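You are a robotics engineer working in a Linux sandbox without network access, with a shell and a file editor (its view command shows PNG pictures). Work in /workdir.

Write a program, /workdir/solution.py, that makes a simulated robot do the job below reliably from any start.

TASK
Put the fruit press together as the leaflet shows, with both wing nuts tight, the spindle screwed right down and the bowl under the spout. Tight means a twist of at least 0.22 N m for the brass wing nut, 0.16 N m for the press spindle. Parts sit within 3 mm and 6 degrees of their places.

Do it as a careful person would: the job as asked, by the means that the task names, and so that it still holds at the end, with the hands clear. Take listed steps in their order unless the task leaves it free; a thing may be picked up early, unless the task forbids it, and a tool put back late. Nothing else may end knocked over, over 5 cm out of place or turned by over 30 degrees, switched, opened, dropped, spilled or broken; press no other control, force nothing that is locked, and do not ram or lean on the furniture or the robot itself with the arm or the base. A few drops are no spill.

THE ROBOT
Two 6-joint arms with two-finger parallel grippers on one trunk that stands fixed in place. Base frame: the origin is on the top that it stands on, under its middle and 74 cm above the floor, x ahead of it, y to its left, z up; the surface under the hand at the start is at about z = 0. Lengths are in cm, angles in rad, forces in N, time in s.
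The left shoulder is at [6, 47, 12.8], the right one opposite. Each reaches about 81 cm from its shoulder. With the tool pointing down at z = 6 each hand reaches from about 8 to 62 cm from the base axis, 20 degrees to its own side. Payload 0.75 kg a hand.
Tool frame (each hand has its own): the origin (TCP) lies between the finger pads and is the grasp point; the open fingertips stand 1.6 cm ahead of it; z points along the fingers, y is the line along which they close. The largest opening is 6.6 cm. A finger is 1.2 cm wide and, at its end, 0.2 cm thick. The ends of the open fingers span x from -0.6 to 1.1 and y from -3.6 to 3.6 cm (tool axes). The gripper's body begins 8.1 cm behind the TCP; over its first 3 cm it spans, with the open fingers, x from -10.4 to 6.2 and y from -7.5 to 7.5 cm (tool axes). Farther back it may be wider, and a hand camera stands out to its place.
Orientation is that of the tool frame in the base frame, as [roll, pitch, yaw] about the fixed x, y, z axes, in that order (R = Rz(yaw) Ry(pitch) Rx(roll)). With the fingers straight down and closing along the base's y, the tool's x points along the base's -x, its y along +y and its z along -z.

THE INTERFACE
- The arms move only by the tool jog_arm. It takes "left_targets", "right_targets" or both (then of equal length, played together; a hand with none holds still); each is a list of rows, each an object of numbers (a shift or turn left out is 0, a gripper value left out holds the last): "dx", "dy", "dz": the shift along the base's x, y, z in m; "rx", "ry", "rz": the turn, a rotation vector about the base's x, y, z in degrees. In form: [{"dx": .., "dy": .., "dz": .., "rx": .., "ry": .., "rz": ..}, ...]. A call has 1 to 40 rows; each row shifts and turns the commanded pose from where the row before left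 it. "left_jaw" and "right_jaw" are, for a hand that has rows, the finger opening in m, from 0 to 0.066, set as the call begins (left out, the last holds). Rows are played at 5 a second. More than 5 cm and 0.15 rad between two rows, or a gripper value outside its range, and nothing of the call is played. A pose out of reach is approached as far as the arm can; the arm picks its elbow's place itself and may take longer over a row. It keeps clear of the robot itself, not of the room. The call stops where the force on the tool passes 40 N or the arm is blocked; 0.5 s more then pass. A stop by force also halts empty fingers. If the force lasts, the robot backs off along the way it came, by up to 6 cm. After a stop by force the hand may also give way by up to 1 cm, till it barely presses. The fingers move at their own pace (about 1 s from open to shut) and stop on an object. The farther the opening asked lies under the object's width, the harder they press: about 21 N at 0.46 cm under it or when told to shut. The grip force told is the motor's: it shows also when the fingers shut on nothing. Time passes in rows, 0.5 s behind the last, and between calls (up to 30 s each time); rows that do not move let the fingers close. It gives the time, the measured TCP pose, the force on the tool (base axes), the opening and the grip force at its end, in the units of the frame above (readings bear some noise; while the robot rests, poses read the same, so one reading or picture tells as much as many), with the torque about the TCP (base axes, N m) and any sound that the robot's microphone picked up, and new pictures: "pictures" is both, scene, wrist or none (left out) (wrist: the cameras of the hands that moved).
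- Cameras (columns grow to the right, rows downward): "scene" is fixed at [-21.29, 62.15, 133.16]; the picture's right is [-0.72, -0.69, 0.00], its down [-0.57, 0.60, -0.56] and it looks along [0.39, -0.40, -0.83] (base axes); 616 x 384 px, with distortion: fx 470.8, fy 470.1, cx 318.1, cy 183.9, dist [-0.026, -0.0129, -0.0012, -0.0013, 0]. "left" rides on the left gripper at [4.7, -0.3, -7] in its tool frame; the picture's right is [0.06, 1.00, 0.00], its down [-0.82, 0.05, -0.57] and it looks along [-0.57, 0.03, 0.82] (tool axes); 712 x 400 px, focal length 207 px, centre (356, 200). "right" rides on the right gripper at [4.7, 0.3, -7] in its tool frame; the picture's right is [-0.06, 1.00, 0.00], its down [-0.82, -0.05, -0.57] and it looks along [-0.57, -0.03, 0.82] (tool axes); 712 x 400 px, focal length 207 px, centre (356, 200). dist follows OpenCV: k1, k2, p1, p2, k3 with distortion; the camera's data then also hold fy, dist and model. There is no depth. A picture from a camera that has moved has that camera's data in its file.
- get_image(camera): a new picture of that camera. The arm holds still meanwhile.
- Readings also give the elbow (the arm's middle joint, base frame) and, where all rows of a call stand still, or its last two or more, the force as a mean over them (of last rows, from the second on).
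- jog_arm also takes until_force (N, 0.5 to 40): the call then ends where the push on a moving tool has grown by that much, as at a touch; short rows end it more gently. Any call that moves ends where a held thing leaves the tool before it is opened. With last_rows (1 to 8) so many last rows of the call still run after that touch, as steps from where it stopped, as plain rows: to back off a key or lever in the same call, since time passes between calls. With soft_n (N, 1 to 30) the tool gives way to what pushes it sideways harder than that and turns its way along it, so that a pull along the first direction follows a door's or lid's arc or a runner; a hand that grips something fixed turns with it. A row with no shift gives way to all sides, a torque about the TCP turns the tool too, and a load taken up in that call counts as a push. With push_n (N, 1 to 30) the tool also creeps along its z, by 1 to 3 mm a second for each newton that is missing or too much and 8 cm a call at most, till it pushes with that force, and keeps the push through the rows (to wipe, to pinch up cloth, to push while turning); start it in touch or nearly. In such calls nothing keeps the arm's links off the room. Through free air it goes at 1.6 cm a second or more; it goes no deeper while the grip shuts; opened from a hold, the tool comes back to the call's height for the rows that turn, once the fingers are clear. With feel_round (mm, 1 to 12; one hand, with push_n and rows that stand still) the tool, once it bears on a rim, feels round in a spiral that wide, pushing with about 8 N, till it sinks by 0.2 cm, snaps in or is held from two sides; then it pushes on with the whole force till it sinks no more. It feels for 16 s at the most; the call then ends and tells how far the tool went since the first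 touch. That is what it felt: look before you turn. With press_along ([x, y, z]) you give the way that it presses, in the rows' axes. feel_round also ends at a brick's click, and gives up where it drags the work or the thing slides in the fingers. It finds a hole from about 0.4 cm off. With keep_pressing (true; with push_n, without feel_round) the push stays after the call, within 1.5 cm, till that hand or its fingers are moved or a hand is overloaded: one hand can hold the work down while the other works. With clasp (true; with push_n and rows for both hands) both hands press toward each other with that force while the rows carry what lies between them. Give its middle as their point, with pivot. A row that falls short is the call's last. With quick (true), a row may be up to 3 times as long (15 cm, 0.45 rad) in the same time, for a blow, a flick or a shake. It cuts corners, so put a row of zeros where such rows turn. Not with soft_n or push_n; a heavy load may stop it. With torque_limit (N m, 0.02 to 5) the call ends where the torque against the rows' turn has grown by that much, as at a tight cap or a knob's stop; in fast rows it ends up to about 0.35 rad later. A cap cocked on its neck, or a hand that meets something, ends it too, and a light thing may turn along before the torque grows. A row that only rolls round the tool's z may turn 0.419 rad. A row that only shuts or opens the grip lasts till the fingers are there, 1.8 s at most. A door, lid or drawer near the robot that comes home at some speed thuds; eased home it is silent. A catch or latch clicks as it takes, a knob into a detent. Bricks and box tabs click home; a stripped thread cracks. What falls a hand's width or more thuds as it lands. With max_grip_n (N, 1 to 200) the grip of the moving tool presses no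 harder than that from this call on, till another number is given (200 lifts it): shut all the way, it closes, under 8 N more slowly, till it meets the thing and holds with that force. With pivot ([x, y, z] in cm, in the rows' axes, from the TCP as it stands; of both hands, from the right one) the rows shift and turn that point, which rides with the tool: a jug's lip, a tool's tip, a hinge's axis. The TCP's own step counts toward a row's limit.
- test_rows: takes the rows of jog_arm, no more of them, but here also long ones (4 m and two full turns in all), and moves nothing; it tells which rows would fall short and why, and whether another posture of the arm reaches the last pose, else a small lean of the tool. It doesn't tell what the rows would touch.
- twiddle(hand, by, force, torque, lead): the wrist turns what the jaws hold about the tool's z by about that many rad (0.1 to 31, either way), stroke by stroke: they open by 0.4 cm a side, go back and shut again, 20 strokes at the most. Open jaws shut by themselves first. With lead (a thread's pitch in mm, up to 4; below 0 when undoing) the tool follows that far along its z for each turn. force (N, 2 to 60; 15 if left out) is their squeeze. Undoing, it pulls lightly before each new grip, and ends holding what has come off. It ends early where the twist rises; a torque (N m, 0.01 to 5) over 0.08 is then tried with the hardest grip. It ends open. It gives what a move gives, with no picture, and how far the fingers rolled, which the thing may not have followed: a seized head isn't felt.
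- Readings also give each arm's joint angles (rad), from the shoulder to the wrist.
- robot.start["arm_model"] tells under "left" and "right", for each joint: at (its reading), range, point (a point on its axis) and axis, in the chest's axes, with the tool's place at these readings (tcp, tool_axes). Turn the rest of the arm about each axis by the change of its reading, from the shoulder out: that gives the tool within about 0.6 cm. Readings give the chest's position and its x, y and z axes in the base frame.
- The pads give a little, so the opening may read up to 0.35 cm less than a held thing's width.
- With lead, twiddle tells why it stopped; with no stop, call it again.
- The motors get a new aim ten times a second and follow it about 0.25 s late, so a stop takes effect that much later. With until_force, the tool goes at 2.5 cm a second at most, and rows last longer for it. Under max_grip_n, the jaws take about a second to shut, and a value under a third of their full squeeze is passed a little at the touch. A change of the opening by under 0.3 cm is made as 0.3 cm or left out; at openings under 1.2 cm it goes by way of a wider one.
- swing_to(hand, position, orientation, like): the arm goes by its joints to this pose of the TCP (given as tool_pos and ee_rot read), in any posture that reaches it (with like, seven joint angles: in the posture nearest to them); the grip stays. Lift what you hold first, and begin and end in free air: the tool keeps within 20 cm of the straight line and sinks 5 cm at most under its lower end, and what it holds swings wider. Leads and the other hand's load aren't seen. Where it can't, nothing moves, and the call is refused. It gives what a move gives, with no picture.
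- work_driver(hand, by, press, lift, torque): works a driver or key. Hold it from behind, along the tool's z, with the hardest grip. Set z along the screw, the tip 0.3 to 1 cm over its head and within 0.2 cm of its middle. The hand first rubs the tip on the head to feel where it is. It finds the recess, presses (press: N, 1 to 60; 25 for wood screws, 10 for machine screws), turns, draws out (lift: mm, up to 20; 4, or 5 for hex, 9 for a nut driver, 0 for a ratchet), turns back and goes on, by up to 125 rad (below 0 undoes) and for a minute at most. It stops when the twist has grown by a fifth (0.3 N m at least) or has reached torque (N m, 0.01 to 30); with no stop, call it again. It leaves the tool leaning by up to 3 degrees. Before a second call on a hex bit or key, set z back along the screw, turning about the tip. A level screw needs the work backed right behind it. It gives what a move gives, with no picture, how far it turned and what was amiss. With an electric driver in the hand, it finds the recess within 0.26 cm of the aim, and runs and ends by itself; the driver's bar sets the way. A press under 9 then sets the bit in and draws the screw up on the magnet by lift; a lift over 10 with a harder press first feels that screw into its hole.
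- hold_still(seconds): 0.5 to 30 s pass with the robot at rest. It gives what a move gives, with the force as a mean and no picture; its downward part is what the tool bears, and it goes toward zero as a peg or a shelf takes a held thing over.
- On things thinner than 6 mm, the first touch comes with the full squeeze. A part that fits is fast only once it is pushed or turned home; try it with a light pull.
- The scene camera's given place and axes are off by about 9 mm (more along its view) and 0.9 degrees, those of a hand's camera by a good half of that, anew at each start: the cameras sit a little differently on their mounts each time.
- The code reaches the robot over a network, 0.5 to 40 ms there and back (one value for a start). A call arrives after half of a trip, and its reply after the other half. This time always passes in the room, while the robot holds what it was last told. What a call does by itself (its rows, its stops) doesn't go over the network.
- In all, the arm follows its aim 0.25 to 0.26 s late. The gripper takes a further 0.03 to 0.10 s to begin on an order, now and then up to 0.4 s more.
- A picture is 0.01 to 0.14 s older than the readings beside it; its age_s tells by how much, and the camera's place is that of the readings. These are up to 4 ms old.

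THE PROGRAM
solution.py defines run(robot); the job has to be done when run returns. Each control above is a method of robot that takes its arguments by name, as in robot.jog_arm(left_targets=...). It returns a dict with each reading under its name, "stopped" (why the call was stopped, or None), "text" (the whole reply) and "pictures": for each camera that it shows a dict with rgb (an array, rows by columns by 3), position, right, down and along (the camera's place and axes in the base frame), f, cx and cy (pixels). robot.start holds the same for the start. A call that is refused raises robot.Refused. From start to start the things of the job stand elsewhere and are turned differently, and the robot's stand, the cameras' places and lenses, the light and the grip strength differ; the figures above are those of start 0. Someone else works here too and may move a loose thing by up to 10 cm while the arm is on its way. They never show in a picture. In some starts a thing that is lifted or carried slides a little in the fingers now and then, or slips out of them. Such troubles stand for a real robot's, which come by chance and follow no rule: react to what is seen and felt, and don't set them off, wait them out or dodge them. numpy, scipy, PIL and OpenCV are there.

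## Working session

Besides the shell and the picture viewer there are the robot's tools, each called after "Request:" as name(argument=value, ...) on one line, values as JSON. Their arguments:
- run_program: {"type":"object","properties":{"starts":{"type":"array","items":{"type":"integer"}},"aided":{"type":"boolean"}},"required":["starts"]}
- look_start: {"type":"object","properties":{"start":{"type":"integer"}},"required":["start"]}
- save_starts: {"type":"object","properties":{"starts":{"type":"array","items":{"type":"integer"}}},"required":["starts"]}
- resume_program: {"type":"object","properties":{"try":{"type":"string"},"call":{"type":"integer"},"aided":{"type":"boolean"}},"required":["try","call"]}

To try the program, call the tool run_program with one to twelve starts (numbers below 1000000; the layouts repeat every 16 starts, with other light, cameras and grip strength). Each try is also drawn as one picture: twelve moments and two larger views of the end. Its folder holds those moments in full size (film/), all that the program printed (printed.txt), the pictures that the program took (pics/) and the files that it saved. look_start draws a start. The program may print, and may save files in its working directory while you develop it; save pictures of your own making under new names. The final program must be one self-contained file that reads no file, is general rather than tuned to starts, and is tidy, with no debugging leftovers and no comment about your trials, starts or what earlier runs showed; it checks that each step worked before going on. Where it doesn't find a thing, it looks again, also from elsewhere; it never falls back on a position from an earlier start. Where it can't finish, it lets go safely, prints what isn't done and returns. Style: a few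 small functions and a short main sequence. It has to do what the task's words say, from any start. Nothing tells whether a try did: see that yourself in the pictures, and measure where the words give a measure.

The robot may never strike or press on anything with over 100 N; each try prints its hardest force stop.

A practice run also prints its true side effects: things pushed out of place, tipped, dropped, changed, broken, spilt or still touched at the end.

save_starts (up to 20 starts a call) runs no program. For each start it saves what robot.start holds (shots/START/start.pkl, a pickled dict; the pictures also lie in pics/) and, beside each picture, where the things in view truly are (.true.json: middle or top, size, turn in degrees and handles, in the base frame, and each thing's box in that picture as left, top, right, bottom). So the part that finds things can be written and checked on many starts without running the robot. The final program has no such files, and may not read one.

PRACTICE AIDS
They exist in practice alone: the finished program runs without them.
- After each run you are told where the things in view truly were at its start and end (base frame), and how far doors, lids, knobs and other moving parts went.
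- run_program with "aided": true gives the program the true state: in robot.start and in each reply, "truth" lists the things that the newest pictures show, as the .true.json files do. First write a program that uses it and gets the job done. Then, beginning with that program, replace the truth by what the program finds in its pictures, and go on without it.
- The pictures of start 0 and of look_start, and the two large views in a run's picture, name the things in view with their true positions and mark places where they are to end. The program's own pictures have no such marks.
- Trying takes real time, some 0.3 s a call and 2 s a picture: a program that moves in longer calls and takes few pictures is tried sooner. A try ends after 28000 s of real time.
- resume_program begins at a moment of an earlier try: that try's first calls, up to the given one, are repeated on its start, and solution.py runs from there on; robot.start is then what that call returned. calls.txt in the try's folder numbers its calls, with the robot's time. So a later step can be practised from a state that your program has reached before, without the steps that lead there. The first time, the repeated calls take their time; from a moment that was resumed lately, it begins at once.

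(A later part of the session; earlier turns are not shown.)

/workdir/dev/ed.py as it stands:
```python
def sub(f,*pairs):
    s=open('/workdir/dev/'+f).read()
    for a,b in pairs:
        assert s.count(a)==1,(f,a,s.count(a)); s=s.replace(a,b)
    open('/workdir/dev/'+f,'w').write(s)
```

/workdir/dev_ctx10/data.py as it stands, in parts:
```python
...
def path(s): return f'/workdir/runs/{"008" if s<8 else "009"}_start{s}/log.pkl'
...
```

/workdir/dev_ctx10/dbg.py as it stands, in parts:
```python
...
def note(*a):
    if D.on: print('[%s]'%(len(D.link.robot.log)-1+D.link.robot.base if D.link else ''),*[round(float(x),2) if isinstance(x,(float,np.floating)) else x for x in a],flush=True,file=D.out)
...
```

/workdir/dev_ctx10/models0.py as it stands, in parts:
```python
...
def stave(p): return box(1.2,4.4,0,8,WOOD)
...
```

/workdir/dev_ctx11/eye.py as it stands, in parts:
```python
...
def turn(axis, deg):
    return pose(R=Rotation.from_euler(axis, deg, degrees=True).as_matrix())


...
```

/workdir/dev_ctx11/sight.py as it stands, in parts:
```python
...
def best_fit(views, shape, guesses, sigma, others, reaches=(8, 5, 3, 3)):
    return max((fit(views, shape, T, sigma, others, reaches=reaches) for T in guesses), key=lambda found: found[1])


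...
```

```bash
cd /workdir; ls; ls dev; grep -n "def centre" -A6 dev/job.py; grep -n "seen" dev/job.py | head -30
```

```text
dev
dev_ctx10
dev_ctx11
dev_ctx6
dev_ctx8
dev_ctx9
pics
runs
shots
solution.py
solution_explore1.py
start0
v
vz.py
__pycache__
a1.py
a2.py
a3.py
a4.py
all0.pkl
all1.pkl
all10.pkl
all11.pkl
all12.pkl
all13.pkl
all14.pkl
all15.pkl
all2.pkl
all3.pkl
all4.pkl
all5.pkl
all6.pkl
all7.pkl
all8.pkl
all9.pkl
arm.py
ba.py
build.py
c1.py
c2.py
c3.py
cal0.pkl
cal1.pkl
cal10.pkl
cal11.pkl
cal12.pkl
cal13.pkl
cal14.pkl
cal15.pkl
cal2.pkl
cal3.pkl
cal4.pkl
cal5.pkl
cal6.pkl
cal7.pkl
cal8.pkl
cal9.pkl
d1.py
data.py
dbg.py
dims.py
drops.py
e1.py
e2.py
ed.py
exp.py
exp_full.py
exp_rows.py
eye.py
f0.py
f1.py
f2.pkl
f2.py
f3.py
fin.py
g1.py
h1.py
hands.py
head.txt
j1.py
j2.py
job.py
k1.py
k2.py
lab.py
lg.py
m1.pkl
m1.py
m2.pkl
m2.py
m3.pkl
m3.py
main.py
models0.py
o1
o2
old.py
parts.py
plan.py
q1.py
q10.py
q11.py
q12.py
q13.py
q14.py
q2.py
q3.py
q4.py
q5.py
q6.py
q7.py
q8.py
q9.py
r1.py
rec.py
rep.py
replay.py
s1.py
self.pkl
sh.py
sight.py
src.txt
stub.txt
t1.py
t10.py
t11.py
t2.py
t3.py
t4.py
t5.py
t6.py
t7.py
t8.py
t9.py
tints.pkl
tx.py
u1.py
u2.py
u3.py
u4.py
u5.py
u6.py
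u7.py
u8.py
u9.py
v1.py
v2.py
v3.py
v4.py
v5.py
v6.py
v7.py
v8.py
v9.py
vw.py
w0.pkl
w1.pkl
w10.pkl
w11.pkl
w12.pkl
w13.pkl
w14.pkl
w15.pkl
w2.pkl
w3.pkl
w4.pkl
w5.pkl
w6.pkl
w7.pkl
w8.pkl
w9.pkl
131:def centre(bench, hoop, goal):
132-    """The hoop has play and drags the staves along: see to it that it lies in the middle and that they stand upright."""
133-    ways = unit(np.array([put(goal @ grip.T, PAD)[:2] for grip in PINCHES]))
134-    costs = np.vstack([effort(bench.room(hoop), arm, 'hoop', [bench.press.T @ goal], PINCHES) for arm in bench.arms])
135-    costs += [grip.cost for grip in PINCHES]
136-    for _ in range(8):
137-        off, leaning = look_into_basket(bench, hoop)
42:    seen = bench.consensus(arm, goal)
44:        T = seen @ pose(put(at(yaw=yaw_of(goal @ inv(arm.grasp))), (*peck, 0))) @ goal
63:    seen = bench.press.T @ nudge(np.mean(offsets or [np.zeros(6)], 0))
65:        T = seen @ goal @ at(x, y)
73:            depth = STUD_TOP - put(inv(seen), holes)[:, 2]
77:                    bench.lower(arm, seen @ goal, [height])
110:        T, seen = best_fit(views, stave.shape, [upright @ turn('y', -lean) for lean in (0, 3.5, 6.5)],
112:        note('lean', foot, seen, np.degrees(step_of(inv(upright) @ T)[4]), put(inv(upright) @ T, (0, 0, 8))[0], truth(stave, bench.press))  # dev
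```

```bash
cd /workdir; cat dev/job.py
```

```text
from hands import *

# ---------------------------------------------------------------- the job

ENTRY = dict(grid=1.4, plate=0, block=0, stave=1.4, hoop=1.4, beam=2.75, nut=0.6, spindle=0.45, bowl=0)
SHORT = dict(hoop=0.8)
HOPELESS = 32
LOOSE = ('grid', 'plate', 'block', 'bowl')
PECKS = ((0, 0), (0, 0), (0.12, 0), (-0.12, 0), (0, 0.1), (0, -0.1), (0.24, 0), (-0.24, 0),
         (0.12, 0.1), (-0.12, -0.1), (0.12, -0.1), (-0.12, 0.1), (0.36, 0), (-0.36, 0))
Thread = namedtuple('Thread', 'seat pitch hub fork depth play torque')
THREADS = dict(nut=Thread(17.86, 0.125, 0.92, 0.9, 0.55, 45, 0.22), spindle=Thread(14.2, 0.8, 1.1, 6.2, 1.1, 32, 0.16))


def caught(arm):
    """Start the held part in its thread with a small turn; a light pull tells whether it has taken."""
    arm.slide(at(z=-0.4) @ arm.tool, 0.3)
    arm.slide(at(z=-0.1) @ arm.tool @ arm.grasp @ at(yaw=-6) @ inv(arm.grasp), 0.5)
    start = arm.tool[2, 3]
    for pulls in range(1, 9):
        stopped = arm.tug(0.6)
        note('caught', arm.tool[2, 3] - start, arm.force)  # dev
        if arm.tool[2, 3] - start > 0.35:
            return False
        if stopped or arm.force[2] < -10:
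            break
    if not stopped:
        arm.tug(0.6 - 0.6 * pulls)
    note('eased', arm.tool[2, 3] - start, arm.force)  # dev
    return True


def seat(bench, arm, goal):
    """Put the held part in its place on the press, pecking round about for a place that holds it closely."""
    kind = arm.held.kind
    entry, short = ENTRY[kind], SHORT.get(kind, 0)
    above = at(-2.8, 0, 0.6) @ goal if kind == 'bowl' else at(z=max(LIFT[kind], entry + 1)) @ goal
    heights = [entry - 0.6] * (entry - short > 1) + [short or -0.15] * (1 + (kind == 'spindle'))
    bench.travel(arm, bench.press.T @ above @ inv(arm.grasp))
    bench.hover(arm, bench.sight(bench.inspect(arm)) @ above, 1)
    bench.sight(bench.inspect(arm))
    seen = bench.consensus(arm, goal)
    for k, peck in enumerate([(0, 0)] * 5 if kind in LOOSE else PECKS):
        T = seen @ pose(put(at(yaw=yaw_of(goal @ inv(arm.grasp))), (*peck, 0))) @ goal
        bench.hover(arm, at(z=(0 if kind in LOOSE and k else entry) + 0.35) @ T)
        if bench.lower(arm, T, (0.15, 0.06) if kind in LOOSE else heights, 0.5 if kind == 'nut' else 0.35):
            off = np.linalg.norm((arm.tool @ arm.grasp - T)[:2, 3])
            if off < 0.1 + 0.03 * k if kind in LOOSE else kind not in THREADS or caught(arm):
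                return bench.release(arm, arm.width + 0.7 if short else None)
        bench.check(arm.slide(at(z=0.6) @ arm.tool, 0.4))
        bench.inspect(arm)
    raise Mishap(f'the {kind} does not go in')


def seat_beam(bench, arm, goal):
    """Thread the beam on the studs. It hides them, so the press is sighted from both sides first."""
    above, offsets = at(z=LIFT['beam']) @ goal, []
    for x in (-5, 5):
        T = bench.press.T @ at(x) @ above @ inv(arm.grasp)
        if reachable(arm.solve(T)):
            bench.travel(arm, T)
            offsets.append(step_of(inv(bench.press.T) @ bench.sight(bench.inspect(arm))))
    seen = bench.press.T @ nudge(np.mean(offsets or [np.zeros(6)], 0))
    for x, y in PECKS:
        T = seen @ goal @ at(x, y)
        bench.hover(arm, at(z=ENTRY['beam'] + 0.8) @ T, 2)
        bench.inspect(arm)
        bench.hover(arm, at(z=ENTRY['beam'] + 0.45) @ T)
        bench.lower(arm, T, [ENTRY['beam'] - 0.5])
        for swing in (0.8, 1.6, 2.4, 0):
            bench.inspect(arm, SLID_GRASP)
            holes = put(arm.held.T, [(POST, 0, 0), (-POST, 0, 0)])
            depth = STUD_TOP - put(inv(seen), holes)[:, 2]
            note('depth', depth, arm.force)  # dev
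            if depth.min() > 0.25:
                for height in (1.4, 0.6, -0.1):
                    bench.lower(arm, seen @ goal, [height])
                    bench.inspect(arm, SLID_GRASP)
                return bench.release(arm)
            if np.ptp(depth) < 0.4 or not swing:
                break
            stud = pose(holes[depth.argmax()])
            way = np.array([at(z=-down, yaw=side * swing) for down, side in ((0.05, 1), (0.15, -1), (0.2, 0))])
            bench.check(arm.sweep(arm.solve(stud @ way @ inv(stud) @ arm.tool), 0.08))
        bench.check(arm.slide(at(z=LIFT['beam'] + 1) @ T @ inv(arm.grasp), 0.4))
    raise Mishap('the beam does not go on')


def nearest_seat(bench, thing, place):
    return min((bench.press.T @ T for T in place), key=lambda T: abs(step_of(inv(T) @ thing.T)[5]))


def sits(bench, thing, place):
    """Whether a part is well within the play that its place allows; a screwed one may be down to its seat."""
    goal = Thing(thing.kind, nearest_seat(bench, thing, place))
    off, turned = thing.middle - goal.middle, step_of(inv(goal.T) @ thing.T)[3:]
    askew = np.linalg.norm(turned[:2] if len(place) > 8 else turned)
    sunk = place[0][2, 3] - THREADS[thing.kind].seat if thing.kind in THREADS else 0
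    aside, lean = (0.2, 0.09) if thing.kind in LOOSE else (0.7, 0.15)
    return np.hypot(*off[:2]) < aside and -0.3 - sunk < off[2] < 0.3 and askew < lean


def look_into_basket(bench, hoop):
    """How far the hoop lies off the middle, and the way to the stave that leans in most, if any does."""
    views, leaning = bench.overlook(hoop.middle), {}
    hoop.T, _ = fit(views, hoop.shape, hoop.T, (0.4, 0.4, 0.2, 0.02, 0.02, 0.05), bench.bodies(hoop))
    for stave in bench.all('stave'):
        foot = (inv(bench.press.T) @ stave.T)[:2, 3]
        upright = bench.press.T @ at(*foot, FLOOR, np.degrees(np.arctan2(*foot[::-1])))
        T, seen = best_fit(views, stave.shape, [upright @ turn('y', -lean) for lean in (0, 3.5, 6.5)],
                           (0.1, 0.1, 0.05, 0.01, 0.03, 0.01), bench.bodies(stave), (5, 3, 3))
        note('lean', foot, seen, np.degrees(step_of(inv(upright) @ T)[4]), put(inv(upright) @ T, (0, 0, 8))[0], truth(stave, bench.press))  # dev
        leaning[put(inv(upright) @ T, (0, 0, 8))[0]] = unit(foot)
    note('basket', 0.5, (inv(bench.press.T) @ hoop.T)[:3, 3], len(views), truth(hoop, bench.press))  # dev
    return (inv(bench.press.T) @ hoop.T)[:2, 3], leaning[min(leaning)] if min(leaning) < -0.42 else None


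def pinch(bench, arm, grip, goal):
    """Pinch the hoop to a stave, which brings both to where they belong."""
    bench.travel(arm, bench.press.T @ goal @ grip.T @ at(z=-BACK), jaw=grip.opening)
    T = bench.sight(arm.look()) @ goal @ grip.T
    arm.settle(T @ at(z=0.2 - BACK), within=0.1)
    bench.check(arm.slide(T @ at(z=-0.4), 0.6))
    arm.settle(T, tries=3)
    arm.play([], hold=5, jaw=0)
    note('pinched', change(T, arm.tool), arm.width, arm.force)  # dev
    arm.play([], hold=5, jaw=grip.opening)
    bench.check(arm.slide(T @ at(z=-BACK), 0.7))


def centre(bench, hoop, goal):
    """The hoop has play and drags the staves along: see to it that it lies in the middle and that they stand upright."""
    ways = unit(np.array([put(goal @ grip.T, PAD)[:2] for grip in PINCHES]))
    costs = np.vstack([effort(bench.room(hoop), arm, 'hoop', [bench.press.T @ goal], PINCHES) for arm in bench.arms])
    costs += [grip.cost for grip in PINCHES]
    for _ in range(8):
        off, leaning = look_into_basket(bench, hoop)
        if np.hypot(*off) < 0.18 and leaning is None:
            return
        aptness = abs(ways @ unit(off)) if leaning is None else 2 * ways @ leaning
        i, j = np.unravel_index((costs - 20 * aptness).argmin(), costs.shape)
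        note('CENTRE', off, leaning, bench.arms[i].name, ways[j], costs[i, j])  # dev
        pinch(bench, bench.arms[i], PINCHES[j], goal)
        costs[i, ways @ ways[j] > 0.9] += 2
    print('The hoop and the staves may not stand quite true.')


def plan(bench, thing, place, shunned=(), relays=True):
    """The cost, arm, grip and goal of a part's next move, and whether that goal is on the press."""
    room, kind = bench.room(thing), thing.kind
    if kind in FALLS and thing.T[2, 2] < 0.7:
        return plan_righting(bench, room, thing, shunned)
    goals, stops = [bench.press.T @ at(z=SHORT.get(kind, 0)) @ T for T in place], []
    cost, arm, grip, k = hops(room, bench.arms, thing, GRIPS[kind], goals, stops, shunned)
    if cost > 8 and relays:
        rest, period, _ = RESTS[kind][0]
        stops = stopovers(room, thing.shape, rest, range(0, max(period, 15), 15))
        cost, arm, grip, k = hops(room, bench.arms, thing, GRIPS[kind], goals, stops, shunned)
    return cost, arm, grip, [*place, *stops][k], k < len(place)


def plan_righting(bench, room, thing, shunned):
    """The next move toward standing a fallen part up on the table."""
    fall = max(FALLS[thing.kind], key=lambda fall: fall.rest[2, :3] @ thing.T[2, :3])
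    goals, stops = (stopovers(room, thing.shape, rest, range(0, 360, 15)) for rest in (fall.righted, fall.rest))
    cost, arm, grip, k = hops(room, bench.arms, thing, fall.grips, goals, stops, shunned)
    return cost, arm, grip, [*goals, *stops][k], False


def move(bench, thing, place, shunned):
    """Take a part one move on: to its place, or to the table where one grip can't do it."""
    cost, arm, grip, goal, last = plan(bench, thing, place, shunned)
    note('PLAN', thing.kind, cost, arm.name, grip.width, 'tilt', round(np.degrees(np.arccos(-(thing.T @ grip.T)[2, 2]))), goal[:3, 3], 'up%.1f' % goal[2, 2], last)  # dev
    if cost > HOPELESS:
        bench.shove(thing)
        return shunned.clear()
    shunned.append((arm, grip))
    bench.take(arm, thing, grip)
    if last:
        (seat_beam if thing.kind == 'beam' else seat)(bench, arm, goal)
        bench.measure(arm, thing, [inv(bench.press.T) @ thing.T, goal])
    else:
        bench.set_down(arm, goal)
    shunned.pop()
    if last and not sits(bench, thing, place):
        note('MISHAP', 'not in place')  # dev
        bench.relocate(thing)


def install(bench, kind, place):
    """Bring a part to its place and screw it down if it has a thread, anew after a mishap."""
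    thing = min((t for t in bench.all(kind) if not t.placed), key=lambda t: plan(bench, t, place, relays=False)[0])
    shunned = []
    for _ in range(14):
        try:
            if not sits(bench, thing, place):
                move(bench, thing, place, shunned)
            if sits(bench, thing, place):
                if kind in THREADS:
                    keep(bench, kind + '_in%d' % sum(t.placed for t in bench.all(kind)))  # dev
                    screw(bench, thing, place[0])
                elif kind == 'hoop':
                    centre(bench, thing, place[0])
                elif kind not in LOOSE:
                    thing.T = nearest_seat(bench, thing, place)
                thing.placed = True
                return
        except Mishap as mishap:
            note('MISHAP', mishap, truth(thing))  # dev
            slipped, before = any(arm.held and not arm.holds for arm in bench.arms), thing.middle
            bench.recover(thing)
            if slipped or isinstance(mishap, Gone) and np.linalg.norm(thing.middle - before) > 1:
                del shunned[-1:]
    raise Mishap(f'the {kind} could not be put in its place')


def hardest_first(bench, kind):
    """The places of a kind, those first that are the hardest to get at once the others are filled."""
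    def cost(place):
        filled = [(SHAPES[kind], bench.press.T @ other[0]) for other in PLACES[kind] if other is not place]
        room = Room([thing.body for thing in bench.things if thing.kind != kind] + filled, bench.extent)
        return min((effort(room, arm, kind, [bench.press.T @ T for T in place], GRIPS[kind])
                    + [grip.cost for grip in GRIPS[kind]]).min() for arm in bench.arms)

    return sorted(PLACES[kind], key=cost, reverse=True) if len(PLACES[kind]) > 1 else PLACES[kind]


def fork(arm, thing):
    """The tool pose, as upright as the reach allows, with the open fingers astride a screwed part, and its tilt."""
    thread = THREADS[thing.kind]
    away = np.degrees(np.arctan2(*(thing.T[:3, 3] - arm.shoulder)[1::-1]))
    for tilt in range(0, 36, 2):
        rise = max(0, 1.4 * np.sin(np.radians(tilt)) + thread.depth - thread.fork + 0.35)
        centre = pose(put(thing.T, (0, 0, thread.fork + rise))) @ turn('z', away) @ turn('y', -tilt)
        tools = np.array([centre @ turn('z', yaw_of(thing.T) - away + flip) @ DOWN @ at(z=thread.depth - 1.54)
                          for flip in (0, 180)])
        q, back = arm.solve(tools), arm.solve(tools @ at(z=-BACK))
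        if span(q).max() < REACH - 1 and span(back).max() < REACH - 0.3 and back[:, 4].max() < HIGH[4] - 0.04:
            return tools[np.where(q[:, 5] > LOW[5], q[:, 5], 9).argmin()], tilt
    return None, np.inf


def unhook(arm, T, opening):
    """Draw the fork back from T; where the part holds on to it, turn back farther and try again."""
    for k, back in enumerate((0.3, 0.8, 0.8)):
        arm.sweep([arm.q - [0, 0, 0, 0, 0, back]], jaw=opening + 1 + k)
        for height in (BACK / 2, BACK):
            depth = put(inv(T), arm.tool[:3, 3])[2]
            if not arm.reach(arm.tool @ at(z=-max(height + depth, 0.3)), 1) and arm.force @ T[:3, 2] > 7:
                note('MISHAP', 'fork stuck', change(T, arm.tool), arm.force)  # dev
                break
        else:
            return


def stroke(arm, thing, sink):
    """Set the fork on a screwed part and turn it on by up to half a turn, aiming lower by sink as it tends to climb.

    Returns whether the twist stopped it at once, and how far the fork climbed."""
    thread, (T, tilt) = THREADS[thing.kind], fork(arm, thing)
    opening = 2 * thread.hub + 0.3 + 1.7 * thread.depth * np.tan(np.radians(tilt))
    if abs(arm.solve(T) - arm.q)[5] > 0.3:
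        arm.sweep([arm.solve(T @ at(z=-BACK))])
    arm.slide(T @ at(z=0.3 - BACK))
    arm.settle(T @ at(z=0.3 - BACK), within=0.15, tries=2)
    tight, climb = False, 0.0
    if arm.reach(T @ at(z=-1.2), 0.7) and arm.reach(T @ at(z=-0.2), 0.5):
        arm.settle(T, within=0.15, tries=2)
        arm.play([], hold=2, jaw=opening)
        start, end = arm.q, arm.solve(arm.tool @ at(z=sink))
        note('fork', tilt, change(T, arm.tool), np.degrees(start[5]), sink)  # dev
        end[5] = min(start[5] + np.radians(225), 2.85)
        stopped = arm.sweep([end], torque_limit=thread.torque + 0.12)
        turned = max(0, np.degrees(arm.q[5] - start[5]) - thread.play)
        note('turned', turned, change(T, arm.tool)[:3], arm.force, arm.link.reply[arm.name + '_ft_torque'], arm.width)  # dev
        tight, climb = 'torque' in (stopped or '') and turned < 20, -put(inv(T), arm.tool[:3, 3])[2]
        thing.T = thing.T @ at(z=-thread.pitch * turned / 360, yaw=-turned)
    else: note('MISHAP', 'fork blocked', change(T, arm.tool), arm.force)  # dev
    unhook(arm, T, opening)
    return tight, climb


def screw(bench, thing, goal):
    """Turn a nut or the spindle down till, on its seat, the twist has stopped it at once twice running."""
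    thread, stops, sink = THREADS[thing.kind], 0, 0.1
    arm = min(bench.arms, key=lambda arm: fork(arm, thing)[1])
    bench.travel(arm, fork(arm, thing)[0] @ at(z=-BACK), jaw=2 * thread.hub + 1.5)
    for _ in range(50):
        guesses = [inv(bench.press.T) @ thing.T @ at(yaw=yaw) for yaw in range(0, 180, 20)]
        found = bench.measure(arm, thing, guesses, (0.1, 0.1, 0.4, 0.01, 0.01, 0.3))
        thing.T = bench.press.T @ at(*goal[:2, 3], found[2, 3], yaw_of(found))
        if stops >= 2 and found[2, 3] < thread.seat + 0.25:
            return
        tight, climb = stroke(arm, thing, sink)
        stops, sink = (stops + 1) * tight, np.clip(sink + max(0.5 * (climb - 0.15), -0.12), 0, 0.5)
        arm.sweep([arm.solve(fork(arm, thing)[0] @ at(z=-BACK))])
    raise Mishap(f'the {thing.kind} does not get tight')
```

```bash
cd /workdir; cat dev/main.py; cat dev/head.txt; cat dev/build.py
```

```text
from job import *


def withdraw(bench):
    """Leave the hands empty and clear of the work."""
    for arm in bench.arms:
        try:
            if arm.held and arm.holds:
                bench.put_away(arm)
        except Mishap as mishap:
            print(f'The {arm.name} hand could not put its part away: {mishap}.')
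    try:
        bench.go_home()
    except Mishap as mishap:
        print(f'The hands could not go home: {mishap}.')


def run(robot):
    bench, left = Bench(robot), list(PLACES)
    try:
        bench.survey()
        for kind in PLACES:
            for place in hardest_first(bench, kind):
                install(bench, kind, place)
            left.remove(kind)
    except Exception as trouble:
        print(f'Stopped: {trouble}. Not done: {", ".join(left)}.')
    withdraw(bench)
"""Puts the fruit press together.

The hand cameras survey the table. Models of the parts are fitted to the edges in their pictures, which also gives
the errors of the arms' readings. Each part is then taken, lined up by sight and put in its place in the order of the
leaflet, and looked at again. The wing nuts and the spindle are turned by the open fingers, as by a fork, till their
twist stops the wrist. Lengths are in cm.
"""
import copy
import itertools
from collections import namedtuple

import cv2
import numpy as np
from scipy.optimize import least_squares, linprog
from scipy.sparse.csgraph import dijkstra
from scipy.spatial import Delaunay
from scipy.spatial.transform import Rotation
"""joins the modules into one file: build.py OUT"""
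import re,sys
HEAD=open('/workdir/dev/head.txt').read()
body=[]
for m in 'eye parts arm sight plan hands job main'.split():
    L=[l for l in open(f'/workdir/dev/{m}.py').read().split('\n') if not l.endswith('# dev') and not re.match(r'(from \S+ )?import ',l)]
    body.append('\n'.join(L).strip('\n'))
text=HEAD+'\n'+'\n\n\n'.join(body)+'\n'
text=re.sub(r'\n\n\n(# -{20})',r'\n\n\1',text)
text=re.sub(r'\n\n(# -{20})',r'\n\n\n\1',text).replace('import Rotation\n\n\n#','import Rotation\n\n#')
open(sys.argv[1],'w').write(text)
compile(text,'x','exec'); print(len(text.split('\n')),'lines; long:',sum(len(l)>120 for l in text.split('\n')))
```

```bash
cd /workdir; python - <<'E'
import sys; sys.path.insert(0,'dev')
from ed import sub
sub('/workdir/dev/job.py',
 ('"""The hoop has play and drags the staves along: see to it that it lies in the middle and that they stand upright."""','"""The hoop has play and drags the staves along: bring it to the middle, and them upright."""'),
 ('''        T, seen = best_fit(views, stave.shape, [upright @ turn('y', -lean) for lean in (0, 3.5, 6.5)],
                           (0.1,''','''        T, _ = best_fit(views, stave.shape, [upright @ turn('y', -lean) for lean in (0, 3.5, 6.5)],
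                        (0.1,'''),
 ("note('lean', foot, seen, np","note('lean', foot, np"))
E
python dev/build.py /workdir/solution.py; grep -n "note(\|show(\|keep(\|truth\|open(" solution.py; python -m pyflakes solution.py 2>&1 | head; cp solution.py /workdir/built_ctx12_a.py
```

```text
1847 lines; long: 1
python3.13: No module named pyflakes
Traceback (most recent call last):
  File "<stdin>", line 3, in <module>
  File "/workdir/dev/ed.py", line 2, in sub
    s=open('/workdir/dev/'+f).read()
      ~~~~^^^^^^^^^^^^^^^^^^^
FileNotFoundError: [Errno 2] No such file or directory: '/workdir/dev//workdir/dev/job.py'
```

```bash
cd /workdir; python - <<'E'
import sys; sys.path.insert(0,'dev')
from ed import sub
sub('job.py',
 ('"""The hoop has play and drags the staves along: see to it that it lies in the middle and that they stand upright."""','"""The hoop has play and drags the staves along: bring it to the middle, and them upright."""'),
 ('''        T, seen = best_fit(views, stave.shape, [upright @ turn('y', -lean) for lean in (0, 3.5, 6.5)],
                           (0.1,''','''        T, _ = best_fit(views, stave.shape, [upright @ turn('y', -lean) for lean in (0, 3.5, 6.5)],
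                        (0.1,'''),
 ("note('lean', foot, seen, np","note('lean', foot, np"))
E
python dev/build.py /workdir/solution.py; grep -n "note(\|show(\|keep(\|truth\|open(" solution.py; cp solution.py /workdir/built_ctx12_a.py; python - <<'E'
import ast,builtins,symtable
src=open('/workdir/solution.py').read()
t=symtable.symtable(src,'s','exec')
top={s.get_name() for s in t.get_symbols() if s.is_assigned() or s.is_imported() or s.is_namespace()}
used=set()
def walk(tb):
    for s in tb.get_symbols():
        if s.is_referenced() and (s.is_global() or tb.get_type()=='module'):
            used.add(s.get_name())
    for c in tb.get_children(): walk(c)
walk(t)
print('undefined',[u for u in used if u not in top and not hasattr(builtins,u)])
print('unused',[u for u in top if u not in used])
E
```

```text
1847 lines; long: 0
undefined []
unused ['run', 'k']
```

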